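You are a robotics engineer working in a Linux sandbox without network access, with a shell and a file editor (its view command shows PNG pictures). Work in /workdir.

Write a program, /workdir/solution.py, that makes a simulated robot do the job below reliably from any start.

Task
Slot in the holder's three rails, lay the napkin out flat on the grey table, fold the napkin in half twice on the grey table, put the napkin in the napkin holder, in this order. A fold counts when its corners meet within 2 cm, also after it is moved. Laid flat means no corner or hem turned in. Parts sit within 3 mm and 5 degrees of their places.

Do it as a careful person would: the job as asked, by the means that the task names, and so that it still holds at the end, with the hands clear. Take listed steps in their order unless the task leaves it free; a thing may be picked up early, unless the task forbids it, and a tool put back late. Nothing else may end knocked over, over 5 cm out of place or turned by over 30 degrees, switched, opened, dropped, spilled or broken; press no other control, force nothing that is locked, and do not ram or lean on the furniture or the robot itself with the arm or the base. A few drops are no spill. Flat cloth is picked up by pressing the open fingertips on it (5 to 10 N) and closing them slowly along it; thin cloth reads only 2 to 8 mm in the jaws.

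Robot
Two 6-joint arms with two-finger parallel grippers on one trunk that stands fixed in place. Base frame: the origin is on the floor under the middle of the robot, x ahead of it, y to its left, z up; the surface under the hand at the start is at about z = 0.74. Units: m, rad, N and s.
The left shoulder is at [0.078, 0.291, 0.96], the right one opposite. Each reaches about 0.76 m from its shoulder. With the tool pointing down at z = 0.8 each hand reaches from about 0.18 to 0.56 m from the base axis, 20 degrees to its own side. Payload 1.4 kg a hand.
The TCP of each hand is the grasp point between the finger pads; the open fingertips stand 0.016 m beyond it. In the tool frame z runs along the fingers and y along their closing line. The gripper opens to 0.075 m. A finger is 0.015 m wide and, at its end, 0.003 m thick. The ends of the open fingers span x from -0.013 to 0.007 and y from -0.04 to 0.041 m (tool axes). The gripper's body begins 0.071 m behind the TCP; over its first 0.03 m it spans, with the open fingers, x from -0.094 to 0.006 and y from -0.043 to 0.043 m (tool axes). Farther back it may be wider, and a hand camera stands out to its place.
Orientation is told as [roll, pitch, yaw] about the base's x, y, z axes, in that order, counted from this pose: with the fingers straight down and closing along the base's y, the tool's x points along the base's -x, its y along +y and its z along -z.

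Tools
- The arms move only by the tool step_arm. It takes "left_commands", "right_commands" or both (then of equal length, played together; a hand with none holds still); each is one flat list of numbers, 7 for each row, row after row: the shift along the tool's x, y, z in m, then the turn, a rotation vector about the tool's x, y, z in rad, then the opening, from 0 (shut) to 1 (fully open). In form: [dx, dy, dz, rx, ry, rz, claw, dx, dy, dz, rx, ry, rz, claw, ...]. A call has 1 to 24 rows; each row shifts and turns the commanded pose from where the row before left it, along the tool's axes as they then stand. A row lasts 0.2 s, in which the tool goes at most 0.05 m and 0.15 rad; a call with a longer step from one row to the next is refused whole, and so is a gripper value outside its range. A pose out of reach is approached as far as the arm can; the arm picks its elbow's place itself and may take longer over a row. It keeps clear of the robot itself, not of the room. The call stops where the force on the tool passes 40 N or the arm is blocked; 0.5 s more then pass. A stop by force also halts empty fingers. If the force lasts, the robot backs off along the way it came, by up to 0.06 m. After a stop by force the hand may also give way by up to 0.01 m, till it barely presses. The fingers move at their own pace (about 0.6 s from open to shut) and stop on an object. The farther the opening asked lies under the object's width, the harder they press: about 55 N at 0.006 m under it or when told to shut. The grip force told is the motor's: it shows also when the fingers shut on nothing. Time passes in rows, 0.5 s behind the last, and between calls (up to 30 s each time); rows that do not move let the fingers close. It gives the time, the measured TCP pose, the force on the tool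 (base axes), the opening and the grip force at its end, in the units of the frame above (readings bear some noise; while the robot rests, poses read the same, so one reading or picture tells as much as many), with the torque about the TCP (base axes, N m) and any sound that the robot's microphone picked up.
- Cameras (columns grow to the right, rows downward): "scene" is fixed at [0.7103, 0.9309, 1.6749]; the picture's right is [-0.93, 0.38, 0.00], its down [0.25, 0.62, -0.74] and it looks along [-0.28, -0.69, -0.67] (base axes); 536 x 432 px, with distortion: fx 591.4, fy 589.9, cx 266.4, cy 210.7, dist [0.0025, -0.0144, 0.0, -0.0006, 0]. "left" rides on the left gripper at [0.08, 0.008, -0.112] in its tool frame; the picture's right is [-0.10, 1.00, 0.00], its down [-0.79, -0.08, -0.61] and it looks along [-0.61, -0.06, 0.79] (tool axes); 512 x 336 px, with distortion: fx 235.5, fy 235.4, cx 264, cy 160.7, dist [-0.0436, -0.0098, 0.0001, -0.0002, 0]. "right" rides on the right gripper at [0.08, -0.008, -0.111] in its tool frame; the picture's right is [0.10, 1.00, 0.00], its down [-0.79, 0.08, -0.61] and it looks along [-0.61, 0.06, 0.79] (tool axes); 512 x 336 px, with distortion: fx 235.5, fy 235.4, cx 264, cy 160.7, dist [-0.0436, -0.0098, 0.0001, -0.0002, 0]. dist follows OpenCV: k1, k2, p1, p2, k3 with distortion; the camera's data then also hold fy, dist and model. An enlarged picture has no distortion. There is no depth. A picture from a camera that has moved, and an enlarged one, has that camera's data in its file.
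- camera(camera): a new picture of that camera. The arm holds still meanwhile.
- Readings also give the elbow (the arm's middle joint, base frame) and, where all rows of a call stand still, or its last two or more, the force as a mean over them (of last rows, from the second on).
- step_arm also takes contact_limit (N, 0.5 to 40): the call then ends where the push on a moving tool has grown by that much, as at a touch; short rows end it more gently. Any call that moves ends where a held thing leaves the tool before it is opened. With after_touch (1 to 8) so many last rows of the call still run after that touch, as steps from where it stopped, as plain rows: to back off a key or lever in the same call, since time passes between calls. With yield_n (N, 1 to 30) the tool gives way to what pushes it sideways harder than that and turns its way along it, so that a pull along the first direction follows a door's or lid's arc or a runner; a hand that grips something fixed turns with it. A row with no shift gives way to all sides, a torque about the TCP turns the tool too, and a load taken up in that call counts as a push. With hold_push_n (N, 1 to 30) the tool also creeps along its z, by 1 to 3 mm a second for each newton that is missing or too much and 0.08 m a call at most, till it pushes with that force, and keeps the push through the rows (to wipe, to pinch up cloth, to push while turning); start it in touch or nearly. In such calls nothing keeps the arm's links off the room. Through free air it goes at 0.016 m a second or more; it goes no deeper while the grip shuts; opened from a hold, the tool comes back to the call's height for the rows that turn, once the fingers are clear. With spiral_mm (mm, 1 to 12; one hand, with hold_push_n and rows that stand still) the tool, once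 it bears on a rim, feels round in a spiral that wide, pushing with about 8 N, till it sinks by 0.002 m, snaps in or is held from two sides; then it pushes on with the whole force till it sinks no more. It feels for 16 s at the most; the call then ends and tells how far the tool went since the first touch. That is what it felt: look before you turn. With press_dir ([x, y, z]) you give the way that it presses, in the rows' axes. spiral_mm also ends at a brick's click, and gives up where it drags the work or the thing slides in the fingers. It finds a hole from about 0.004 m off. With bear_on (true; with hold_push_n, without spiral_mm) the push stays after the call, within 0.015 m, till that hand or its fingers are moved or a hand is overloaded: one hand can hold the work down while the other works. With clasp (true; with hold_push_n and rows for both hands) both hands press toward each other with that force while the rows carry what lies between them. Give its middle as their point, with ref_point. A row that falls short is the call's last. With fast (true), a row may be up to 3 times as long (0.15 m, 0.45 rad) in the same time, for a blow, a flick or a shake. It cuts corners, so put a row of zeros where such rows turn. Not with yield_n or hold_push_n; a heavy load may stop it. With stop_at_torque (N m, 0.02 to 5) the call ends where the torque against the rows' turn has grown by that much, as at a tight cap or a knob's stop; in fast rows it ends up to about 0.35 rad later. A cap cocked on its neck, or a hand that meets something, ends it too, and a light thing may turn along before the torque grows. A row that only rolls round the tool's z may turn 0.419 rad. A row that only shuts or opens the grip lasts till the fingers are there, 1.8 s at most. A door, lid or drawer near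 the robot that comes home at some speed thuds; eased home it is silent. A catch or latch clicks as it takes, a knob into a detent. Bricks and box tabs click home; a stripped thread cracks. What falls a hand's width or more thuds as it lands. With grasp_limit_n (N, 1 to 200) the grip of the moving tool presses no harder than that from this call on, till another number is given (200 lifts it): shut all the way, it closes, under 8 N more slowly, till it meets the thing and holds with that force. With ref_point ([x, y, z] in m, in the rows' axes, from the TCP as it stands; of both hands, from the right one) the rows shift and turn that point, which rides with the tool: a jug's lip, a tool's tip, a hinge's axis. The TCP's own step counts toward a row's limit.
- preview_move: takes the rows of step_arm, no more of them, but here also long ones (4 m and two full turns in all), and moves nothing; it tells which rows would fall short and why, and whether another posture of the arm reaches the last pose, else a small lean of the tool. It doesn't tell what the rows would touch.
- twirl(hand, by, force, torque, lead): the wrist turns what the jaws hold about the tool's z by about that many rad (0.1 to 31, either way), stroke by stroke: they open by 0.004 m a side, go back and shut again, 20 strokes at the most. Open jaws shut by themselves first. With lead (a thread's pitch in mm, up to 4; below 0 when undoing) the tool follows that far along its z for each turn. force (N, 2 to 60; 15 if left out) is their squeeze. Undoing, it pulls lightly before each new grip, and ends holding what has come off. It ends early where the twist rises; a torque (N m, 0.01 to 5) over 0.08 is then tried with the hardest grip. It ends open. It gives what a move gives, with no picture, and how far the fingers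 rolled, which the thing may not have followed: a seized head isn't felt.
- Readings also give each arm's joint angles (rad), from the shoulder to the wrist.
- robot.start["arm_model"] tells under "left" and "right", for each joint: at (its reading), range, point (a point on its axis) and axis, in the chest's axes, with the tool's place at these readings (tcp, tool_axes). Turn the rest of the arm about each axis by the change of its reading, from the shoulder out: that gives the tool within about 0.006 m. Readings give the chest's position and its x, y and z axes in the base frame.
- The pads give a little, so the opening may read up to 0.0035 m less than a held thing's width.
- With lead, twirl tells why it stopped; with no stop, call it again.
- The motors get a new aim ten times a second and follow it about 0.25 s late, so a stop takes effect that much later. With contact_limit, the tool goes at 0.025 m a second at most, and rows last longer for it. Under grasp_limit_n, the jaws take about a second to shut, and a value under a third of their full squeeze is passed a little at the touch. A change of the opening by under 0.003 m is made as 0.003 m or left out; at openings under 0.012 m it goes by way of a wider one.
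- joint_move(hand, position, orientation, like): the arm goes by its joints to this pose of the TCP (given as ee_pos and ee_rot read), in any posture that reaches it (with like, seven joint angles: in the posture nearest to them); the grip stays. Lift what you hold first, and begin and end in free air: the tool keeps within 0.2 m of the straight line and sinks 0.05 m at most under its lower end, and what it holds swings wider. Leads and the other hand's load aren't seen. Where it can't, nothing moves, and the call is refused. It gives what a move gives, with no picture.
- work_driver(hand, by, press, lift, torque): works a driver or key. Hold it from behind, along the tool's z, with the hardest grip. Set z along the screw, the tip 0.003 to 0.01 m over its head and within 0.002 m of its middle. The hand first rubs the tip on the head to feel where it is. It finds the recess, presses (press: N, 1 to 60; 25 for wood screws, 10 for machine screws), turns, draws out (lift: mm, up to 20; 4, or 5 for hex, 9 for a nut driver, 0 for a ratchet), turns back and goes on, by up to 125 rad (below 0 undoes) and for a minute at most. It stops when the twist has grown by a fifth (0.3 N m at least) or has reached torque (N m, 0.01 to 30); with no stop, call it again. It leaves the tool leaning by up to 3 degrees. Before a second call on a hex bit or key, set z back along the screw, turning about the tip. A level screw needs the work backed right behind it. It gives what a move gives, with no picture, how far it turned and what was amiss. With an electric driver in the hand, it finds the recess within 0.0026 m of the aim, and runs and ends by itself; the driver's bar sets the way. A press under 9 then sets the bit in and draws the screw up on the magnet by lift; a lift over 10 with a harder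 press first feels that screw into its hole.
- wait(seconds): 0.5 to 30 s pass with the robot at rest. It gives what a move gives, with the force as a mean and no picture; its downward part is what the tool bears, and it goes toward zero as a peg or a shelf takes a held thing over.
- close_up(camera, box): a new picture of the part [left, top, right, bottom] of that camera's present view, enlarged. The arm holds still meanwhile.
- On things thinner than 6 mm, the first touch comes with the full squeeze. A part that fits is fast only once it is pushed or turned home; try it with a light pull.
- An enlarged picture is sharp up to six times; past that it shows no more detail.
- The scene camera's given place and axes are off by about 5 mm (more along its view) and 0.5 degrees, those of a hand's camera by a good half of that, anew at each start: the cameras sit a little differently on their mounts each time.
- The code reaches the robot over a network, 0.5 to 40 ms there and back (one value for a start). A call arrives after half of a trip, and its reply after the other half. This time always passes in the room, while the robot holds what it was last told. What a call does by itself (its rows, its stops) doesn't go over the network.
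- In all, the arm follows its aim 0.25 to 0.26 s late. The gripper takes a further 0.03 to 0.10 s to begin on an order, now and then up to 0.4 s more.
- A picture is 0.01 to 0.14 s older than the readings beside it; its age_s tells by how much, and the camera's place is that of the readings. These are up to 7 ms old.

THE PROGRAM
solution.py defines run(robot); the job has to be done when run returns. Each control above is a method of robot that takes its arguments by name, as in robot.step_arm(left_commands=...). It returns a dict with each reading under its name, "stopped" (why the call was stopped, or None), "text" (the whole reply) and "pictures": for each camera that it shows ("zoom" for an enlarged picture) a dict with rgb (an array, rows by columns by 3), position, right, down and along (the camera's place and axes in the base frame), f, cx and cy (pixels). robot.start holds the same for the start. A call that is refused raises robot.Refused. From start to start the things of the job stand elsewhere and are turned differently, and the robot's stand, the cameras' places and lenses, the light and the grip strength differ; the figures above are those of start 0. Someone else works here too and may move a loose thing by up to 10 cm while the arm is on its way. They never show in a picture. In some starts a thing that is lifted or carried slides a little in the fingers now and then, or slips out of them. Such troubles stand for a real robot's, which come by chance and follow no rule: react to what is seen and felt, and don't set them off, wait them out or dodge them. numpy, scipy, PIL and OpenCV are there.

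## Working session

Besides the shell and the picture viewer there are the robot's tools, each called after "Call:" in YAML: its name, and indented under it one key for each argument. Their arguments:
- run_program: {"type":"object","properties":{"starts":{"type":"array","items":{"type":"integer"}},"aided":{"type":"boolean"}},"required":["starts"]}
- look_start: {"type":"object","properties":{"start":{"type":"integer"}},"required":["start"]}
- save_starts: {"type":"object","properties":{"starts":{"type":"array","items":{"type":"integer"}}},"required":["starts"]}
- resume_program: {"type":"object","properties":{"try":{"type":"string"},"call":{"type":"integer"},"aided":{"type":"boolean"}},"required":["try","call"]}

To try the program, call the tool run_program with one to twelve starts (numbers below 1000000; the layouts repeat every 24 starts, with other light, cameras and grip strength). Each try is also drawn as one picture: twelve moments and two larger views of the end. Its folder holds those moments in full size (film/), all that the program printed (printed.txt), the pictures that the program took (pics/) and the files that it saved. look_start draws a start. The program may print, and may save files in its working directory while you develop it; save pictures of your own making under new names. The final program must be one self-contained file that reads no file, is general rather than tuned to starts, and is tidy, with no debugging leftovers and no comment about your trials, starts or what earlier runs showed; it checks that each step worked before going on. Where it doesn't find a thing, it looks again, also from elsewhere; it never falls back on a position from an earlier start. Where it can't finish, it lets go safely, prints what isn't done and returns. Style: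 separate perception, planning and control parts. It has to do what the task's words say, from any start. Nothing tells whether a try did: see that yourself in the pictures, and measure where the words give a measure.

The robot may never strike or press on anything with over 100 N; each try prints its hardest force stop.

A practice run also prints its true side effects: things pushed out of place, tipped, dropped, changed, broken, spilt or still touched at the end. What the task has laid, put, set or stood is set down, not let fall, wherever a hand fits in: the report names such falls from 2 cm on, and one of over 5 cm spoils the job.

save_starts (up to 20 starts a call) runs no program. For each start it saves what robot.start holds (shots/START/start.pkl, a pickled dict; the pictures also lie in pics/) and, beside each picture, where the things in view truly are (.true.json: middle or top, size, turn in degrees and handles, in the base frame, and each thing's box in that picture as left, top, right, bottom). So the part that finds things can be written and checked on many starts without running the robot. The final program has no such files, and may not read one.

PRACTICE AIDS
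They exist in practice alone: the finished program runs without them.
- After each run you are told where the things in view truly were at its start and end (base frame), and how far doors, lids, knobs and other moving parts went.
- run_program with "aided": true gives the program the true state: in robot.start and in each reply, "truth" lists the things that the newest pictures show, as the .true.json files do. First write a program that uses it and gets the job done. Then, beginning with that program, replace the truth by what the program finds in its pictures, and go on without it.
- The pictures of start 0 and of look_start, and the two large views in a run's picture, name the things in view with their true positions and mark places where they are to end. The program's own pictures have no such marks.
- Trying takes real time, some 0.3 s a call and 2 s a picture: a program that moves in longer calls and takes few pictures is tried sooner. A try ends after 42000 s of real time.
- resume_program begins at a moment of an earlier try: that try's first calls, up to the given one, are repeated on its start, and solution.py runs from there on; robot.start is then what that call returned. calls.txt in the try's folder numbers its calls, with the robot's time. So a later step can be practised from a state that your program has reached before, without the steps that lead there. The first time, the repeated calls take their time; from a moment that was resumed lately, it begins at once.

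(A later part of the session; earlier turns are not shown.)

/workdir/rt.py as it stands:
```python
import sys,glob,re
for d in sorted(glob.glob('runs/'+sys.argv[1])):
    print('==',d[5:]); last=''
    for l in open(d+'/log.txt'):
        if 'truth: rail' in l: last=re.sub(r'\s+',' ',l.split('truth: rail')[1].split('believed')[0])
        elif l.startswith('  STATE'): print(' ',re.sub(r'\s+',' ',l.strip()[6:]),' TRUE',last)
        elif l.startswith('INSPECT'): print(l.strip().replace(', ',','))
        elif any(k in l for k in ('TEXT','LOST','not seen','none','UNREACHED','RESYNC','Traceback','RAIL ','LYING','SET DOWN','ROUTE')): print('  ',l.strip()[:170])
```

Call:
run_program:
  starts: [49,51,54,58,63,69]
  aided: true

```text
start 49: the program ran to its end; ended at 188 s after 129 calls; force stops 0; side effects: none; picture: runs/025_start49/film.png
truly, at the start (base frame, m): rhinestone rail middle [0.287, 0.23, 0.752], turned -85.0 degrees; rhinestone rail middle [0.336, 0.361, 0.752], turned -96.0 degrees; rhinestone rail middle [0.384, 0.341, 0.752], turned -88.0 degrees; napkin middle [0.424, -0.054, 0.756], its own corners [[0.466, -0.03, 0.741], [0.476, -0.049, 0.758], [0.451, -0.188, 0.741], [0.314, -0.009, 0.741]], 33% lying open; grey table top [0.595, 0.03, 0.74], turned -90.0 degrees; napkin holder top [0.54, 0.305, 0.748], turned -90.0 degrees; napkin holder middle [0.54, 0.305, 0.766], turned -90.0 degrees; little drawer middle [0.344, 0.555, 0.755], turned -90.0 degrees; little drawer middle [0.499, 0.515, 0.755], turned -90.0 degrees; little drawer middle [0.344, 0.68, 0.755], turned -90.0 degrees
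truly, at the end (base frame, m): rhinestone rail middle [0.539, 0.19, 0.76], turned 0.0 degrees; rhinestone rail middle [0.539, 0.42, 0.76], turned -180.0 degrees; rhinestone rail middle [0.655, 0.306, 0.76], turned 90.0 degrees; napkin middle [0.424, -0.054, 0.756], its own corners [[0.466, -0.03, 0.741], [0.476, -0.049, 0.758], [0.451, -0.188, 0.741], [0.314, -0.009, 0.741]], 33% lying open; grey table top [0.595, 0.03, 0.74], turned -90.0 degrees; napkin holder top [0.54, 0.305, 0.748], turned -90.0 degrees; little drawer middle [0.344, 0.555, 0.755], turned -90.0 degrees; red tape gun middle [0.449, -0.476, 0.769], turned 10.0 degrees; little drawer middle [0.499, 0.515, 0.755], turned -90.0 degrees; brown carton left bottom flap middle [0.358, -0.665, 0.748], turned to 0.0 degrees (shut 90.0, open 0.0); little drawer middle [0.344, 0.68, 0.755], turned -90.0 degrees; napkin holder middle [0.54, 0.305, 0.766], turned -90.0 degrees; brown carton front bottom flap middle [0.354, -0.69, 0.742], turned to 0.0 degrees (shut 90.0, open 0.0); brown carton left wall middle [0.445, -0.665, 0.748], turned to 2.0 degrees (shut 90.0, open 0.0); brown carton middle [0.445, -0.69, 0.742], turned -90.0 degrees; chest top middle [0.505, 0.658, 0.755], turned -90.0 degrees
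truly, parts that move: brown carton left bottom flap turns from 90 (shut) to 0 (open) degrees: 0 at the start, 0 to 0 on the way, 0 at the end; brown carton front bottom flap turns from 90 (shut) to 0 (open) degrees: 0 at the start, 0 to 0 on the way, 0 at the end; brown carton left wall turns from 90 (shut) to 0 (open) degrees: 2 at the start, 2 to 2 on the way, 2 at the end; brown carton left top flap turns from 90 (shut) to 0 (open) degrees: 0 at the start, 0 to 0 on the way, 0 at the end; brown carton front top flap turns from 90 (shut) to 0 (open) degrees: 0 at the start, 0 to 0 on the way, 0 at the end

start 51: the program ran to its end; ended at 282 s after 180 calls; force stops 0; side effects: none; picture: runs/025_start51/film.png
truly, at the start (base frame, m): rhinestone rail middle [0.255, 0.262, 0.752], turned -94.0 degrees; rhinestone rail middle [0.207, 0.322, 0.752], turned 90.0 degrees; rhinestone rail middle [0.297, 0.345, 0.752], turned 89.0 degrees; napkin middle [0.425, -0.049, 0.754], its own corners [[0.468, -0.017, 0.741], [0.518, -0.084, 0.741], [0.451, -0.183, 0.741], [0.314, 0.034, 0.741]], 36% lying open; grey table top [0.545, 0.03, 0.74], turned -90.0 degrees; napkin holder top [0.49, 0.305, 0.748], turned -90.0 degrees; napkin holder middle [0.49, 0.305, 0.766], turned -90.0 degrees; little drawer middle [0.449, 0.515, 0.755], turned -90.0 degrees; little drawer middle [0.294, 0.555, 0.755], turned -90.0 degrees; chest top middle [0.455, 0.658, 0.755], turned -90.0 degrees; little drawer middle [0.294, 0.68, 0.755], turned -90.0 degrees
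truly, at the end (base frame, m): rhinestone rail middle [0.489, 0.42, 0.76], turned 0.0 degrees; rhinestone rail middle [0.489, 0.191, 0.76], turned 0.0 degrees; rhinestone rail middle [0.605, 0.306, 0.76], turned -90.0 degrees; napkin middle [0.425, -0.049, 0.754], its own corners [[0.468, -0.017, 0.741], [0.518, -0.084, 0.741], [0.451, -0.183, 0.741], [0.314, 0.034, 0.741]], 36% lying open; grey table top [0.545, 0.03, 0.74], turned -90.0 degrees; napkin holder top [0.49, 0.305, 0.748], turned -90.0 degrees; red tape gun middle [0.399, -0.476, 0.769], turned 10.0 degrees; little drawer middle [0.294, 0.555, 0.755], turned -90.0 degrees; little drawer middle [0.449, 0.515, 0.755], turned -90.0 degrees; napkin holder middle [0.49, 0.305, 0.766], turned -90.0 degrees; brown carton left bottom flap middle [0.308, -0.665, 0.748], turned to 0.0 degrees (shut 90.0, open 0.0); little drawer middle [0.294, 0.68, 0.755], turned -90.0 degrees; brown carton left wall middle [0.395, -0.665, 0.748], turned to 2.0 degrees (shut 90.0, open 0.0); brown carton front bottom flap middle [0.304, -0.69, 0.742], turned to 0.0 degrees (shut 90.0, open 0.0); chest top middle [0.455, 0.658, 0.755], turned -90.0 degrees; brown carton middle [0.395, -0.69, 0.742], turned -90.0 degrees
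truly, parts that move: brown carton left bottom flap turns from 90 (shut) to 0 (open) degrees: 0 at the start, 0 to 0 on the way, 0 at the end; brown carton left wall turns from 90 (shut) to 0 (open) degrees: 2 at the start, 2 to 2 on the way, 2 at the end; brown carton front bottom flap turns from 90 (shut) to 0 (open) degrees: 0 at the start, 0 to 0 on the way, 0 at the end; brown carton left top flap turns from 90 (shut) to 0 (open) degrees: 0 at the start, 0 to 0 on the way, 0 at the end

start 54: the program ran to its end; ended at 205 s after 144 calls; force stops 0; side effects: none; picture: runs/025_start54/film.png
truly, at the start (base frame, m): rhinestone rail middle [0.229, 0.191, 0.752], turned 97.0 degrees; rhinestone rail middle [0.286, 0.133, 0.752], turned -93.0 degrees; rhinestone rail middle [0.339, 0.021, 0.752], turned -90.0 degrees; napkin middle [0.435, -0.24, 0.757], its own corners [[0.47, -0.215, 0.741], [0.519, -0.275, 0.741], [0.443, -0.365, 0.741], [0.34, -0.149, 0.742]], 32% lying open; grey table top [0.545, -0.17, 0.74], turned -90.0 degrees; napkin holder top [0.49, 0.105, 0.748], turned -90.0 degrees; napkin holder middle [0.49, 0.105, 0.766], turned -90.0 degrees; little drawer middle [0.294, 0.355, 0.755], turned -90.0 degrees; little drawer middle [0.449, 0.315, 0.755], turned -90.0 degrees
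truly, at the end (base frame, m): rhinestone rail middle [0.491, -0.01, 0.76], turned 180.0 degrees; rhinestone rail middle [0.489, 0.22, 0.76], turned 0.0 degrees; rhinestone rail middle [0.605, 0.106, 0.76], turned -90.0 degrees; napkin middle [0.435, -0.24, 0.757], its own corners [[0.47, -0.215, 0.741], [0.519, -0.275, 0.741], [0.443, -0.365, 0.741], [0.34, -0.149, 0.742]], 32% lying open; grey table top [0.545, -0.17, 0.74], turned -90.0 degrees; napkin holder top [0.49, 0.105, 0.748], turned -90.0 degrees; little drawer middle [0.294, 0.48, 0.755], turned -90.0 degrees; little drawer middle [0.294, 0.355, 0.755], turned -90.0 degrees; chest top middle [0.455, 0.458, 0.755], turned -90.0 degrees; little drawer middle [0.449, 0.315, 0.755], turned -90.0 degrees; chest base middle [0.445, 0.63, 0.812], turned -90.0 degrees; red tape gun middle [0.399, -0.676, 0.769], turned 10.0 degrees; chest leaflet middle [0.694, 0.48, 0.873], turned -90.0 degrees; napkin holder middle [0.49, 0.105, 0.766], turned -90.0 degrees

start 58: the program ran to its end; ended at 173 s after 109 calls; force stops 0; side effects: none; picture: runs/025_start58/film.png
truly, at the start (base frame, m): rhinestone rail middle [0.191, 0.121, 0.752], turned -86.0 degrees; rhinestone rail middle [0.231, 0.157, 0.752], turned -89.0 degrees; rhinestone rail middle [0.271, 0.048, 0.752], turned -91.0 degrees; napkin middle [0.432, -0.236, 0.757], its own corners [[0.458, -0.187, 0.741], [0.526, -0.209, 0.751], [0.45, -0.307, 0.751], [0.31, -0.251, 0.741]], 33% lying open; grey table top [0.495, -0.12, 0.74], turned -90.0 degrees; napkin holder top [0.44, 0.155, 0.748], turned -90.0 degrees; napkin holder middle [0.44, 0.155, 0.766], turned -90.0 degrees; little drawer middle [0.399, 0.365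, 0.755], turned -90.0 degrees; little drawer middle [0.244, 0.405, 0.755], turned -90.0 degrees
truly, at the end (base frame, m): rhinestone rail middle [0.191, 0.121, 0.752], turned -86.0 degrees; rhinestone rail middle [0.44, 0.268, 0.77], turned 1.0 degrees; rhinestone rail middle [0.555, 0.155, 0.76], turned -90.0 degrees; napkin middle [0.432, -0.236, 0.757], its own corners [[0.458, -0.187, 0.741], [0.526, -0.209, 0.751], [0.45, -0.307, 0.751], [0.31, -0.251, 0.741]], 33% lying open; grey table top [0.495, -0.12, 0.74], turned -90.0 degrees; napkin holder top [0.44, 0.155, 0.748], turned -90.0 degrees; little drawer middle [0.244, 0.405, 0.755], turned -90.0 degrees; little drawer middle [0.399, 0.365, 0.755], turned -90.0 degrees; chest top middle [0.405, 0.508, 0.755], turned -90.0 degrees; little drawer middle [0.244, 0.53, 0.755], turned -90.0 degrees; red tape gun middle [0.349, -0.626, 0.769], turned 10.0 degrees; napkin holder middle [0.44, 0.155, 0.766], turned -90.0 degrees; chest base middle [0.395, 0.68, 0.812], turned -90.0 degrees; chest leaflet middle [0.655, 0.541, 0.873], turned -88.0 degrees; grooved post middle [0.325, 0.805, 0.807], turned -90.0 degrees; pearl cap middle [0.255, 0.78, 0.753], turned -90.0 degrees
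truly, parts that move: brown carton left wall turns from 90 (shut) to 0 (open) degrees: 2 at the start, 2 to 2 on the way, 2 at the end

start 63: the program ran to its end; ended at 452 s after 238 calls; force stops 0; side effects: none; picture: runs/025_start63/film.png
truly, at the start (base frame, m): rhinestone rail middle [0.294, 0.213, 0.752], turned 87.0 degrees; rhinestone rail middle [0.337, 0.145, 0.752], turned -87.0 degrees; rhinestone rail middle [0.392, 0.243, 0.752], turned -90.0 degrees; napkin middle [0.465, -0.202, 0.759], its own corners [[0.488, -0.161, 0.741], [0.555, -0.208, 0.741], [0.455, -0.322, 0.741], [0.35, -0.16, 0.741]], 30% lying open; grey table top [0.595, -0.12, 0.74], turned -90.0 degrees; napkin holder top [0.54, 0.155, 0.748], turned -90.0 degrees; napkin holder middle [0.54, 0.155, 0.766], turned -90.0 degrees; little drawer middle [0.344, 0.405, 0.755], turned -90.0 degrees; little drawer middle [0.499, 0.365, 0.755], turned -90.0 degrees
truly, at the end (base frame, m): rhinestone rail middle [0.294, 0.213, 0.752], turned 87.0 degrees; rhinestone rail middle [0.66, 0.153, 0.76], turned -91.0 degrees; rhinestone rail middle [0.535, 0.301, 0.746], turned 2.0 degrees; napkin middle [0.465, -0.202, 0.759], its own corners [[0.488, -0.161, 0.741], [0.555, -0.208, 0.741], [0.455, -0.322, 0.741], [0.35, -0.16, 0.741]], 30% lying open; grey table top [0.595, -0.12, 0.74], turned -90.0 degrees; napkin holder top [0.546, 0.154, 0.748], turned -91.0 degrees; little drawer middle [0.344, 0.405, 0.755], turned -90.0 degrees; little drawer middle [0.344, 0.53, 0.755], turned -90.0 degrees; little drawer middle [0.499, 0.365, 0.755], turned -90.0 degrees; chest top middle [0.505, 0.508, 0.755], turned -90.0 degrees; red tape gun middle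 [0.449, -0.626, 0.769], turned 10.0 degrees; chest base middle [0.495, 0.68, 0.812], turned -90.0 degrees; napkin holder middle [0.546, 0.154, 0.766], turned -91.0 degrees
truly, parts that move: brown carton left bottom flap turns from 90 (shut) to 0 (open) degrees: 0 at the start, 0 to 0 on the way, 0 at the end

start 69: the program ran to its end; ended at 370 s after 259 calls; force stops 0; side effects: none; picture: runs/025_start69/film.png
truly, at the start (base frame, m): rhinestone rail middle [0.302, 0.084, 0.752], turned 91.0 degrees; rhinestone rail middle [0.333, 0.155, 0.752], turned -90.0 degrees; rhinestone rail middle [0.378, 0.103, 0.752], turned 93.0 degrees; napkin middle [0.406, -0.195, 0.757], its own corners [[0.448, -0.163, 0.741], [0.479, -0.184, 0.766], [0.408, -0.353, 0.741], [0.323, -0.108, 0.741]], 34% lying open; grey table top [0.595, -0.12, 0.74], turned -90.0 degrees; napkin holder top [0.54, 0.155, 0.748], turned -90.0 degrees; little drawer middle [0.344, 0.405, 0.755], turned -90.0 degrees; little drawer middle [0.344, 0.53, 0.755], turned -90.0 degrees; chest top middle [0.505, 0.508, 0.755], turned -90.0 degrees; little drawer middle [0.499, 0.365, 0.755], turned -90.0 degrees; chest base middle [0.495, 0.68, 0.812], turned -90.0 degrees; pearl cap middle [0.305, 0.78, 0.753], turned -90.0 degrees; pearl cap middle [0.355, 0.78, 0.753], turned -90.0 degrees; grooved post middle [0.425, 0.805, 0.807], turned -90.0 degrees; napkin holder middle [0.54, 0.155, 0.766], turned -90.0 degrees; pearl cap middle [0.305, 0.83, 0.753], turned -90.0 degrees
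truly, at the end (base frame, m): rhinestone rail middle [0.539, 0.041, 0.76], turned 180.0 degrees; rhinestone rail middle [0.54, 0.27, 0.76], turned 0.0 degrees; rhinestone rail middle [0.651, 0.156, 0.773], turned 90.0 degrees; napkin middle [0.406, -0.195, 0.757], its own corners [[0.448, -0.163, 0.741], [0.479, -0.184, 0.766], [0.408, -0.353, 0.741], [0.323, -0.108, 0.741]], 34% lying open; grey table top [0.595, -0.12, 0.74], turned -90.0 degrees; napkin holder top [0.54, 0.156, 0.748], turned -90.0 degrees; little drawer middle [0.344, 0.405, 0.755], turned -90.0 degrees; little drawer middle [0.344, 0.53, 0.755], turned -90.0 degrees; little drawer middle [0.499, 0.365, 0.755], turned -90.0 degrees; chest top middle [0.505, 0.508, 0.755], turned -90.0 degrees; red tape gun middle [0.449, -0.626, 0.769], turned 10.0 degrees; chest base middle [0.495, 0.68, 0.812], turned -90.0 degrees; napkin holder middle [0.54, 0.156, 0.766], turned -90.0 degrees
```

```bash
cd /workdir && python rt.py '025_start5[8]'; python rt.py '025_start6*' | cut -c1-190; grep -h EXAMINE runs/025_start58/log.txt
```

```text
== 025_start58
INSPECT [[nan,nan],[nan,nan],[nan,nan]] seated 0 TRUE [[-249,-34,12,0],[-209,2,12,0],[-169,-107,12,0]]
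  far wedged [-7.2 -0.5 16.8] [-13.1 -0.6 -1.7] [8.0, -2.7, 1.6] 0.0109  TRUE  [115. 1. 38.] yaw -92.0 tilt 13 [0.764, 0.792] 
INSPECT [[0.2,-0.1],[nan,nan],[nan,nan]] seated 1 TRUE [[-249,-34,12,0],[-209,2,12,0],[115,0,20,0]]
  left wedged [ 1. -0.7 19.3] [13.1 -0.2 1.6] [-2.9, -3.3, 6.0] 0.0109  TRUE  [ -1. 116. 38.] yaw 1.0 tilt 14 [0.764, 0.792] 
INSPECT [[-0.5,-1.5],[-0.6,-1.9],[nan,nan]] seated 2 TRUE [[-249,-34,12,0],[0,113,30,6],[115,0,20,0]]
   LYING [([0.135, -0.176], -93, 0.61), ([0.654, 0.532], -87, 0.58)]
   RAIL halt a rail was not found
== 025_start63
INSPECT [[nan,nan],[nan,nan],[nan,nan]] seated 0 TRUE [[-246,58,12,0],[-203,-10,12,0],[-148,88,12,0]]
   TEXT stopped in row 5 (left hand): the held thing left the tool; the commanded pose is now the measured one
   LOST 0.0
INSPECT [[nan,nan],[nan,nan],[nan,nan]] seated 0 TRUE [[-246,58,12,0],[-203,-10,12,0],[-155,99,6,90]]
   LYING [([0.376, 0.26], -101, 0.75), ([0.216, -0.187], -90, 0.63), ([0.254, -0.187], -90, 0.63), ([0.254, 0.219], -110, 0.58), ([0.757, 0.531], -87, 0.55)]
   SET DOWN [ 0.3058 -0.015   0.752 ] -1.5707963267948966
INSPECT [[nan,nan],[nan,nan],[nan,nan]] seated 0 TRUE [[-252,55,12,0],[-208,-13,12,0],[-249,-125,26,8]]
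  far wedged [ 0.4 0.9 16.8] [-21.5 0.2 -1.8] [6.6, -2.0, 2.7] 0.0109  TRUE  [114. -0. 36.] yaw -93.0 tilt 21 [0.761, 0.792] 
INSPECT [[0.2,0.2],[nan,nan],[nan,nan]] seated 1 TRUE [[-253,55,12,0],[114,1,20,0],[-250,-125,26,8]]
   hold not seen w 0.0112 holder left agree 114 [ 1.3  1.4 -1.3 -0.6 -1.3  1.4]
   hold not seen w 0.0112 holder left agree 107 [ 0.4  2.3 -1.3  1.7 -0.3  3.1]
   hold not seen w 0.0112 holder left agree 99 [ 0.2  2.5 -2.1  7.9 -2.2  4.3]
  left wedged [ 13.6 -16.9 2.1] [10. -3.7 2.3] [-6.2, -0.8, 0.9] 0.0112  TRUE  [-19. 136. 39.] yaw 0.0 tilt 14 [0.747, 0.81] 
   hold not seen w 0.0112 holder left agree 112 [ 1.   2.  -0.7  0.1 -1.   1.1]
   hold not seen w 0.0112 holder left agree 100 [ 1.1  2.   0.4 -0.7 -4.   3.8]
   hold not seen w 0.0112 holder left agree 100 [ 0.3  2.6 -2.3  8.8 -2.7  5. ]
  left wedged [ 13.4 -15.5 4.5] [10.3 -3.5 2.1] [-8.2, -0.7, 1.5] 0.0112  TRUE  [-18. 134. 41.] yaw 0.0 tilt 14 [0.749, 0.813] 
   hold not seen w 0.0112 holder left agree 113 [ 0.9  1.8 -0.9 -1.  -0.3  0.7]
   hold not seen w 0.0112 holder left agree 103 [ 0.3  2.7 -1.2  2.6 -0.7  6.3]
  left wedged [ 19.8 -13.4 4.6] [11.4 -3.7 2.4] [-6.7, -0.5, 0.5] 0.0112  TRUE  [-19. 131. 39.] yaw 0.0 tilt 15 [0.747, 0.812] 
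INSPECT [[0.0,-0.0],[nan,nan],[nan,nan]] seated 1 TRUE [[-253,55,12,0],[114,1,20,0],[-14,147,6,90]]
   LYING [([0.526, 0.312], -177, 0.95), ([0.219, -0.187], -90, 0.62), ([0.255, 0.219], -110, 0.58), ([0.754, 0.521], -86, 0.55)]
INSPECT [[0.3,-0.1],[nan,nan],[nan,nan]] seated 1 TRUE [[-253,55,12,0],[114,1,20,0],[-14,147,6,90]]
   LYING [([0.525, 0.313], -176, 0.94), ([0.219, -0.186], -90, 0.61), ([0.256, 0.216], -110, 0.58), ([0.754, 0.521], -86, 0.55)]
INSPECT [[0.2,-0.0],[nan,nan],[nan,nan]] seated 1 TRUE [[-253,55,12,0],[114,1,20,0],[-14,147,6,90]]
   LYING [([0.525, 0.31], -176, 0.95), ([0.218, -0.187], -90, 0.64), ([0.254, 0.214], -110, 0.58)]
INSPECT [[0.5,0.1],[nan,nan],[nan,nan]] seated 1 TRUE [[-253,55,12,0],[114,1,20,0],[-14,147,6,90]]
   LYING [([0.524, 0.309], -176, 0.95), ([0.221, -0.186], -90, 0.62), ([0.255, 0.22], -108, 0.58)]
INSPECT [[0.7,0.4],[nan,nan],[nan,nan]] seated 1 TRUE [[-253,55,12,0],[114,1,20,0],[-14,147,6,90]]
   LYING [([0.524, 0.308], -176, 0.94), ([0.219, -0.187], -90, 0.63), ([0.254, 0.217], -110, 0.58)]
INSPECT [[0.1,-0.1],[nan,nan],[nan,nan]] seated 1 TRUE [[-253,55,12,0],[114,1,20,0],[-14,147,6,90]]
   LYING [([0.523, 0.308], -176, 0.94), ([0.218, -0.187], -90, 0.63), ([0.254, 0.217], -110, 0.58)]
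INSPECT [[1.6,1.4],[nan,nan],[nan,nan]] seated 1 TRUE [[-253,55,12,0],[114,1,20,0],[-14,147,6,90]]
   LYING [([0.525, 0.311], -176, 0.94), ([0.218, -0.186], -90, 0.65), ([0.255, 0.217], -110, 0.58), ([0.753, 0.523], -86, 0.55)]
INSPECT [[0.2,-0.0],[nan,nan],[nan,nan]] seated 1 TRUE [[-253,55,12,0],[114,1,20,0],[-14,147,6,90]]
   LYING [([0.523, 0.308], -176, 0.94), ([0.218, -0.186], -90, 0.63), ([0.254, 0.217], -110, 0.58)]
INSPECT [[0.5,0.2],[nan,nan],[nan,nan]] seated 1 TRUE [[-253,55,12,0],[114,1,20,0],[-14,147,6,90]]
   LYING [([0.523, 0.31], -176, 0.94), ([0.218, -0.186], -90, 0.64), ([0.254, 0.219], -110, 0.58)]
INSPECT [[0.3,-0.2],[nan,nan],[nan,nan]] seated 1 TRUE [[-253,55,12,0],[114,1,20,0],[-14,147,6,90]]
   LYING [([0.524, 0.31], -176, 0.94), ([0.219, -0.187], -90, 0.63), ([0.255, 0.22], -108, 0.58)]
INSPECT [[0.7,0.2],[nan,nan],[nan,nan]] seated 1 TRUE [[-253,55,12,0],[114,1,20,0],[-14,147,6,90]]
   LYING [([0.524, 0.309], -176, 0.95), ([0.219, -0.186], -90, 0.63), ([0.254, 0.217], -110, 0.58), ([0.256, -0.172], -87, 0.56)]
   RAIL halt the rails are not all slotted in
== 025_start69
INSPECT [[nan,nan],[nan,nan],[nan,nan]] seated 0 TRUE [[-238,-71,12,0],[-207,0,12,0],[-162,-52,12,0]]
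   TEXT stopped in row 4 (left hand): the held thing left the tool; the commanded pose is now the measured one
INSPECT [[nan,nan],[nan,nan],[nan,nan]] seated 0 TRUE [[-238,-71,12,0],[-207,0,12,0],[-84,-49,20,0]]
   LYING [([0.458, 0.1], -92, 0.67), ([0.3, 0.07], -92, 0.6)]
   SET DOWN [0.3756 0.045  0.752 ] 1.5707963267948966
INSPECT [[nan,nan],[nan,nan],[nan,nan]] seated 0 TRUE [[-238,-71,12,0],[-207,0,12,0],[-175,-106,12,0]]
  far wedged [ 1.2 2.7 16. ] [-24.1 -0.7 -1.7] [10.8, -4.6, 2.7] 0.0109  TRUE  [113. 1. 37.] yaw 89.0 tilt 24 [0.763, 0.791] 
INSPECT [[2.6,2.7],[nan,nan],[nan,nan]] seated 1 TRUE [[-238,-71,12,0],[-208,0,12,0],[111,1,33,48]]
  left wedged [ 2.5 -6.5 15.2] [12.5 -0.9 2.6] [-5.1, -1.9, 5.2] 0.0112  TRUE  [ -1. 123. 38.] yaw 4.0 tilt 13 [0.761, 0.795] 
  left wedged [-12.4 -7.5 12.1] [11.9 0.4 3.2] [-6.1, -2.0, 3.1] 0.0109  TRUE  [ 8. 124. 39.] yaw 5.0 tilt 14 [0.753, 0.804] 
  left wedged [-12.5 -7.3 10.1] [12. 0.3 3.3] [-4.6, -2.1, 2.1] 0.0109  TRUE  [ 8. 124. 38.] yaw 5.0 tilt 14 [0.75, 0.805] 
INSPECT [[nan,4.6],[nan,-3.6],[nan,nan]] seated 0 TRUE [[-238,-72,12,0],[7,121,35,9],[111,0,33,50]]
   LYING [([0.299, 0.069], -92, 0.62), ([0.65, 0.191], -75, 0.58), ([0.695, 0.202], -92, 0.58), ([0.619, 0.197], -57, 0.56), ([0.796, 0.499], -90, 0.56), ([0.659, 0.386], -1
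   SET DOWN [0.3455 0.045  0.752 ] 1.5707963267948966
INSPECT [[5.2,6.0],[nan,nan],[nan,nan]] seated 1 TRUE [[-238,-72,12,0],[-205,-105,12,0],[111,0,33,50]]
   TEXT stopped in row 5 (left hand): the held thing left the tool; the commanded pose is now the measured one
   LOST 0.0
INSPECT [[4.0,4.1],[nan,nan],[nan,nan]] seated 1 TRUE [[-238,-72,12,0],[-195,-103,12,0],[111,0,33,50]]
  left wedged [-0.7 -0.5 16.2] [11.8 0.1 0.4] [-7.7, -3.3, 4.7] 0.0112  TRUE  [ 1. 117. 39.] yaw 1.0 tilt 12 [0.765, 0.792] 
INSPECT [[3.3,3.6],[-0.1,0.1],[nan,nan]] seated 2 TRUE [[-238,-72,12,0],[0,115,20,0],[111,0,33,50]]
  right wedged [15.7 -1. 17.3] [12.9 -0.4 1.5] [9.9, -5.9, 2.7] 0.0109  TRUE  [ -1. -115. 39.] yaw -179.0 tilt 12 [0.765, 0.792] 
INSPECT [[3.0,2.6],[0.3,0.3],[1.1,0.8]] seated 3 TRUE [[-1,-115,20,0],[0,114,20,0],[111,0,33,50]]
   RAIL done
  EXAMINE [0.27  0.058] [([0.261, 0.04], -88, 0.92, '')]
  EXAMINE [0.222 0.165] [([0.223, 0.154], -86, 0.9, '')]
  EXAMINE [0.654 0.532] []
```

```bash
cd /workdir && grep -A14 -m1 "holder left agree" runs/025_start69/log.txt | cut -c1-230 | grep -v pic; echo; grep -B2 -A22 -m1 "holder left agree" runs/025_start58/log.txt | cut -c1-230 | grep -v pic;  echo; grep -B2 -A18 -m1 "holder far agree" runs/025_start69/log.txt | cut -c1-230 | grep -v pic; python rt.py '025_start[45][914]' | grep -E "wedged|==|INSPECT" | cut -c1-150
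```

```text
  hold [-0.3 -0.2 -0.1] w 0.0112 holder left agree 115 [-0.3  1.  -0.9  2.2 -6.5  1.6]
    truth: rail [  0. 110.  88.] yaw 0.0 tilt 14 [0.801, 0.855] believed [ -0.2 109.7  89.5] 179.7 holder [0.54  0.155] 0
    t=172.9 real=380 l n=3 tip=[487.1 259.2 801.6] miss=[-1.3 -0.   1.3] rot=[ 0.2 -0.2 -0.5] lag=[ -8.  12.  23. -17.  -1.  11.] F=[1.0, 0.1, 2.7] w=0.0112 gf=49.7 
    t=173.6 real=382 l n=1 tip=[483.1 260.  796.8] miss=[ 2.7 -0.8  6.2] rot=[-0.2 -0.6 -0.1] lag=[  8. -31.  14.  -7.   9. -15.] F=[5.7, 0.1, -1.0] w=0.0112 gf=49.8 
    t=174.3 real=384 l n=1 tip=[485.5 260.  799.4] miss=[ 0.3 -0.8  3.6] rot=[-0.5 -0.3  0.3] lag=[  6. -41.  -8.  12. -19. -10.] F=[1.0, 0.6, -3.5] w=0.0112 gf=50.0 
    t=175.1 real=386 l n=1 tip=[486.5 257.7 804.8] miss=[-0.8  1.5 -1.8] rot=[0.1 0.3 0.2] lag=[-11. -37.  13.  10. -17.  15.] F=[6.1, -1.4, -1.1] w=0.0109 gf=50.1 
  hold [-0.3 -0.2 -0.1] w 0.0109 holder left agree 109 [ -0.1   1.7   0.4   3.4 -11.3  -0.5]
    truth: rail [  4. 109.  74.] yaw 1.0 tilt 15 [0.786, 0.842] believed [  3.2 108.2  73.9] 180.0 holder [0.54  0.155] 0
    t=175.9 real=390 l n=1 tip=[486.  261.1 802.6] miss=[-0.1 -1.1 -0.5] rot=[ 0.2  0.  -0.6] lag=[ -6. -25.  13. -15. -12. -11.] F=[5.2, -0.1, -1.3] w=0.0109 gf=49.9 
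    t=176.6 real=391 l n=1 tip=[489.  260.2 802.4] miss=[-3.1 -0.1 -0.3] rot=[-0.2  0.7  0.2] lag=[  7.  17. -10.  -5.   9. -12.] F=[-3.7, 1.0, 0.6] w=0.0109 gf=50.4 
    t=177.3 real=394 l n=1 tip=[487.3 260.5 801.5] miss=[-1.5 -0.5  0.6] rot=[-0.3  0.3 -0.1] lag=[  7.  15. -10.  16. -18.  12.] F=[-7.2, -0.2, -0.4] w=0.0109 gf=50.3 
    t=178.0 real=396 l n=1 tip=[485.6 259.4 801.8] miss=[0.3 0.6 0.3] rot=[ 0.1 -0.1 -0. ] lag=[  7.  15. -10.  16. -17. -16.] F=[-3.8, 0.0, 0.4] w=0.0109 gf=49.8 
    t=180.2 real=404 l n=8 tip=[478.6 258.9 786. ] miss=[-0.5  1.3 -3. ] rot=[0.2 0.2 0.4] lag=[  6. -18.  27.  26. -11. -10.] F=[5.3, 0.1, -0.2] w=0.0109 gf=49.9 
    t=182.3 real=409 l n=8 tip=[478.2 258.9 781.8] miss=[ 1.2  1.4 -5.6] rot=[ 0.5 -0.4  1. ] lag=[ 7. 36. 17. 22.  2.  3.] F=[-7.5, 0.8, 5.6] w=0.0112 gf=49.6 

    t=109.2 real=248 l n=14 tip=[365.5 272.8 819.2] miss=[ 0.3 -0.6  2.8] rot=[-0.1 -0.3 -0.3] lag=[ -9.  12. -15. -10. -17.  15.] F=[-5.3, -0.7, -0.3] w=0.0109 gf=57.2 
  hold [ 0.6  1.  -0.1] w 0.0109 holder left agree 113 [-0.9  0.7 -3.   3.8  4.3  2.8]
    truth: rail [  1. 111.  89.] yaw 0.0 tilt 14 [0.803, 0.855] believed [  1.1 111.1  90.3] -179.9 holder [0.44  0.155] 0
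    t=110.5 real=252 l n=3 tip=[363.2 271.2 798.7] miss=[3.3 0.3 3.1] rot=[ 0.3 -0.7 -0.4] lag=[ 13.  13.   8. -13.  14.  13.] F=[-0.4, 0.4, 1.9] w=0.0109 gf=56.9 
    t=111.3 real=253 l n=1 tip=[365.1 271.4 800. ] miss=[1.3 0.2 1.7] rot=[-0.1 -0.2  0.1] lag=[ 12. -25. -15.  14.  13. -14.] F=[1.9, 1.3, -3.7] w=0.0109 gf=57.1 
    t=112.0 real=255 l n=1 tip=[363.3 271.8 800.3] miss=[ 3.1 -0.3  1.5] rot=[-0.2 -0.6  0.2] lag=[ 12. -27. -19.  10.  11. -11.] F=[0.7, 1.2, -3.5] w=0.0109 gf=57.1 
    t=112.7 real=258 l n=1 tip=[366.3 271.  802.2] miss=[ 0.1  0.6 -0.5] rot=[-0.2 -0.1  0.3] lag=[  9. -26. -16. -17. -16.  16.] F=[0.3, 1.3, -3.8] w=0.0109 gf=56.8 
  hold [ 0.6  1.  -0.1] w 0.0109 holder left agree 113 [-0.3 -0.2 -2.6  2.4  2.4  2.9]
    truth: rail [  2. 110.  72.] yaw -1.0 tilt 14 [0.785, 0.838] believed [  2.3 109.9  73.4] 179.7 holder [0.44  0.155] 0
    t=113.6 real=260 l n=1 tip=[370.8 270.9 801.8] miss=[-3.9 -0.1 -2. ] rot=[-0.3  0.7 -0.1] lag=[  8.  -2.   5. -12. -20.  15.] F=[1.5, 1.0, 0.7] w=0.0109 gf=57.0 
    t=114.5 real=263 l n=1 tip=[363.9 270.9 798.2] miss=[ 3.  -0.2  1.7] rot=[ 0.1 -0.3 -0.1] lag=[ -6.  17.   1.  15. -19. -14.] F=[-0.8, -1.7, 2.0] w=0.0109 gf=57.6 
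    t=115.2 real=265 l n=1 tip=[362.6 270.9 797.2] miss=[ 4.3 -0.2  2.6] rot=[ 0.1 -0.9  0. ] lag=[ 10.  10. -16.  11.  14. -12.] F=[-5.2, 0.4, -0.6] w=0.0109 gf=57.6 
    t=116.0 real=268 l n=1 tip=[366.  271.8 798.6] miss=[ 0.8 -1.   1.3] rot=[-0.3 -0.3  0.1] lag=[ 10. -26. -15. -15.  10.  18.] F=[0.4, 1.1, -3.1] w=0.0109 gf=57.1 
    t=118.2 real=273 l n=8 tip=[360.5 270.7 783.5] miss=[-1.7 -0.2 -2.6] rot=[-0.3  0.8 -0.1] lag=[ 9. -9. 19. 39.  8. 13.] F=[6.4, 1.9, 0.4] w=0.0109 gf=56.9 
    t=120.3 real=280 l n=8 tip=[360.3 271.4 776.8] miss=[-0.3 -0.9 -2.6] rot=[-0.8  0.3 -0.3] lag=[-1. 44. -3. 50. -7.  0.] F=[-5.1, -0.6, 6.0] w=0.0109 gf=57.5 
    t=121.9 real=285 l n=5 tip=[361.2 277.1 774.7] miss=[-0.2  3.6 -2.9] rot=[1.  0.3 0.6] lag=[-18.  40.  -3.  17.  53.  16.] F=[-2.9, -3.3, 6.0] w=0.0109 gf=57.3 
  hold [-0.   1.   0.1] w 0.0109 holder left agree 107 [-2.5  2.5 -6.7 12.5  7.3  3.6]
    truth: rail [ -1. 116.  38.] yaw 1.0 tilt 14 [0.764, 0.792] believed [ -1.  115.7  39.3] -178.5 holder [0.44  0.155] 0
  STATE left wedged [ 1.  -0.7 19.3] [13.1 -0.2  1.6] [-2.9, -3.3, 6.0] 0.0109
    t=124.8 real=295 l n=11 tip=[362.1 273.1 773.9] miss=[  2.2   2.8 -15.9] rot=[ 1.1 -0.8 -1.5] lag=[  15.   73.   42. -104.   39.  -40.] F=[2.4, 1.0, 19.1] w=0.0109 gf=57.3 
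    t=126.7 real=298 l n=4 tip=[354.7 274.2 761.9] miss=[ 7.4 -1.1 12. ] rot=[-0.3 -1.   0.7] lag=[  8.  -4. -11.  16.  10.  -8.] F=[1.7, -0.4, -0.7] w=0.0182 gf=0.0 
    t=128.2 real=300 l n=5 tip=[362.6 279.  843.4] miss=[ 0.5 -3.3  0.4] rot=[-0.2  0.5  0.3] lag=[ -3. -17. -27.  25.  11.  -7.] F=[-0.9, -1.8, -3.2] w=0.0182 gf=0.0 

    t=126.5 real=266 l n=12 tip=[665.3 209.6 825.4] miss=[-1.3 -1.8 -2.9] rot=[-0.2  0.  -0.1] lag=[ -7.  10.  17.  -8. -17. -17.] F=[-12.3, 2.6, -0.9] w=0.0112 gf=49.7 
  hold [-1.2 -0.2  0. ] w 0.0112 holder far agree 63 [-0.7  1.2  1.  -3.4 -3.4  7.6]
    truth: rail [118.   2.  93.] yaw 90.0 tilt 24 [0.805, 0.862] believed [119.7   0.6  92.9] 89.7 holder [0.54  0.155] 0
    t=127.8 real=270 l n=3 tip=[661.1 209.2 804.1] miss=[ 1.7 -2.2  1.8] rot=[ 0.1 -0.6 -0.3] lag=[  4. -16.  23. -29.  -5.  15.] F=[5.0, -1.0, -0.6] w=0.0109 gf=50.3 
    t=128.5 real=272 l n=1 tip=[661.8 208.3 800.9] miss=[ 0.9 -1.3  5. ] rot=[-0.1 -0.3 -0.1] lag=[  9. -28.  18. -20.  11. -14.] F=[10.1, -1.6, -0.7] w=0.0109 gf=49.6 
    t=129.4 real=274 l n=1 tip=[663.3 207.2 805.2] miss=[-0.6 -0.1  0.8] rot=[-0.3 -0.1  0.2] lag=[  7. -37.   5.   1.   9.  -9.] F=[-3.1, 0.8, -3.3] w=0.0109 gf=50.0 
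  hold [-1.2 -0.3  0. ] w 0.0109 holder far agree 61 [-0.1  0.7 -0.6  1.3  2.2  4.6]
    truth: rail [117.  -1.  73.] yaw 90.0 tilt 24 [0.784, 0.842] believed [116.7  -0.5  75. ] 89.9 holder [0.54  0.155] 0
    t=130.2 real=277 l n=1 tip=[665.2 206.8 805.7] miss=[-1.3 -1.  -3.7] rot=[-0.4  0.4  0.3] lag=[ 10.  24. -10.  10.  10.  -9.] F=[-11.1, 1.9, 0.5] w=0.0109 gf=49.7 
    t=131.0 real=279 l n=1 tip=[663.2 207.1 799.6] miss=[ 0.7 -1.3  2.4] rot=[-0.4 -0.3  0.1] lag=[ 10.  19.  15. -17. -16.  18.] F=[-0.2, 1.2, 1.0] w=0.0109 gf=50.1 
    t=131.7 real=281 l n=1 tip=[662.3 205.  797.1] miss=[1.6 0.8 4.9] rot=[ 0.1 -0.5  0.1] lag=[  9. -27.  10. -14. -12.  18.] F=[5.6, -1.9, -1.3] w=0.0109 gf=50.0 
    t=132.5 real=283 l n=1 tip=[661.4 205.5 797.2] miss=[2.4 0.3 4.8] rot=[ 0.2 -0.7  0. ] lag=[ 10. -32. -15.   9.  18.  16.] F=[6.9, -1.4, -1.1] w=0.0109 gf=50.2 
    t=134.6 real=289 l n=8 tip=[663.5 212.8 785. ] miss=[ 0.5  1.1 -2. ] rot=[-0.1 -0.1  0.1] lag=[-27. -25.  22. -17.  17. -18.] F=[-3.8, -2.1, -0.7] w=0.0109 gf=49.9 
    t=136.8 real=295 l n=8 tip=[664.1 213.2 779.6] miss=[-0.2 -0.7 -3.5] rot=[-0.5 -0.1  0.4] lag=[-5. 35. 10. 23. 32. -6.] F=[-10.4, 1.3, 2.8] w=0.0109 gf=49.9 
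    t=138.5 real=300 l n=6 tip=[658.7 212.4 776.7] miss=[-5.  -0.9 -3. ] rot=[-0.1  1.3 -1.1] lag=[  4.  -6.  44.  59. -19. -23.] F=[10.8, -4.6, 2.7] w=0.0109 gf=50.3 
  hold [-1.8 -0.3  0.1] w 0.0109 holder far agree 40 [-1.5  2.5  0.1 -1.6  1.5 11.8]
    truth: rail [113.   1.  37.] yaw 89.0 tilt 24 [0.763, 0.791] believed [112.3   1.2  36. ] 88.5 holder [0.54  0.155] 0
  STATE far wedged [ 1.2  2.7 16. ] [-24.1  -0.7  -1.7] [10.8, -4.6, 2.7] 0.0109
== 025_start49
INSPECT [[nan,nan],[nan,nan],[nan,nan]] seated 0 TRUE [[-253,-75,12,0],[-204,56,12,0],[-156,36,12,0]]
  far wedged [ 1.9 1.4 16.6] [-20. -1.2 -2.1] [12.0, 0.7, 0.8] 0.011  TRUE  [114. 1. 38.] yaw 89.0 tilt 20 [0.764, 0.792] 
INSPECT [[-0.9,-1.6],[nan,nan],[nan,nan]] seated 1 TRUE [[-253,-75,12,0],[-204,56,12,0],[116,1,20,0]]
  left wedged [ 1.1 0.1 18.7] [11.9 -0.7 1. ] [-7.7, -7.0, 4.1] 0.011  TRUE  [ -1. 116. 38.] yaw -179.0 tilt 13 [0.765, 0.792] 
INSPECT [[0.2,-0.2],[-0.8,-0.1],[nan,nan]] seated 2 TRUE [[-253,-75,12,0],[-1,115,20,0],[115,1,20,0]]
  right wedged [ 0.8 -0.5 16.5] [-11.9 -1. -1. ] [-3.3, 5.7, 4.4] 0.011  TRUE  [ -1. -115. 37.] yaw -1.0 tilt 12 [0.761, 0.792] 
INSPECT [[1.4,1.1],[-1.3,-0.5],[-1.7,-0.8]] seated 3 TRUE [[-1,-115,20,0],[-1,115,20,0],[115,1,20,0]]
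== 025_start51
INSPECT [[nan,nan],[nan,nan],[nan,nan]] seated 0 TRUE [[-235,-43,12,0],[-283,17,12,0],[-193,40,12,0]]
INSPECT [[nan,nan],[nan,nan],[nan,nan]] seated 0 TRUE [[-235,-43,12,0],[-283,17,12,0],[-83,45,14,90]]
INSPECT [[nan,nan],[nan,nan],[nan,nan]] seated 0 TRUE [[-235,-43,12,0],[-283,17,12,0],[-159,-220,12,0]]
  far wedged [ 0.4 0.7 15.9] [-12.6 -0.9 -1.9] [8.7, -0.4, 3.7] 0.011  TRUE  [114. 1. 38.] yaw -91.0 tilt 12 [0.763, 0.792] 
INSPECT [[-0.0,-0.7],[nan,nan],[nan,nan]] seated 1 TRUE [[-235,-43,12,0],[-283,17,12,0],[115,1,20,0]]
  left wedged [ 0.3 0.9 15.7] [12.3 -1.4 0.9] [-3.7, -6.1, 6.2] 0.011  TRUE  [ -1. 115. 37.] yaw 1.0 tilt 13 [0.761, 0.792] 
INSPECT [[-0.0,-0.9],[0.1,0.2],[nan,nan]] seated 2 TRUE [[-1,115,20,0],[-283,17,12,0],[115,1,20,0]]
  right wedged [1.3 1.6 9.9] [-12.3 -0.6 -0.4] [-3.3, 4.6, 4.6] 0.011  TRUE  [ -1. -116. 33.] yaw 0.0 tilt 12 [0.759, 0.786] 
INSPECT [[1.5,1.2],[-0.8,-0.1],[-2.0,-1.6]] seated 3 TRUE [[-1,115,20,0],[-1,-114,20,0],[115,1,20,0]]
== 025_start54
INSPECT [[nan,nan],[nan,nan],[nan,nan]] seated 0 TRUE [[-261,86,12,0],[-204,28,12,0],[-151,-84,12,0]]
INSPECT [[nan,nan],[nan,nan],[nan,nan]] seated 0 TRUE [[-261,86,12,0],[-204,28,12,0],[-142,-85,12,0]]
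  far wedged [ 1.2 1.9 17.1] [-15.2 -0.7 -1.6] [10.6, -3.7, 2.4] 0.0109  TRUE  [114. 1. 37.] yaw -91.0 tilt 15 [0.763, 0.792] 
INSPECT [[-0.5,-1.1],[nan,nan],[nan,nan]] seated 1 TRUE [[-261,86,12,0],[-204,28,12,0],[115,1,20,0]]
  left wedged [ 1.2 -0.6 18.9] [12.9 -0.6 0.6] [-5.3, -2.1, 4.5] 0.0109  TRUE  [ -1. 116. 37.] yaw 1.0 tilt 13 [0.763, 0.792] 
INSPECT [[0.0,-0.4],[-1.2,-0.6],[nan,nan]] seated 2 TRUE [[-261,86,12,0],[-1,115,20,0],[115,1,20,0]]
  right wedged [ 0.7 -3.1 10.8] [11.7 -0.3 1.1] [6.0, -6.8, -0.3] 0.0112  TRUE  [ -1. -113. 32.] yaw -180.0 tilt 12 [0.759, 0.786] 
INSPECT [[-0.4,-0.7],[-1.9,-0.9],[-1.4,-1.3]] seated 3 TRUE [[1,-115,20,0],[-1,115,20,0],[115,1,20,0]]
```

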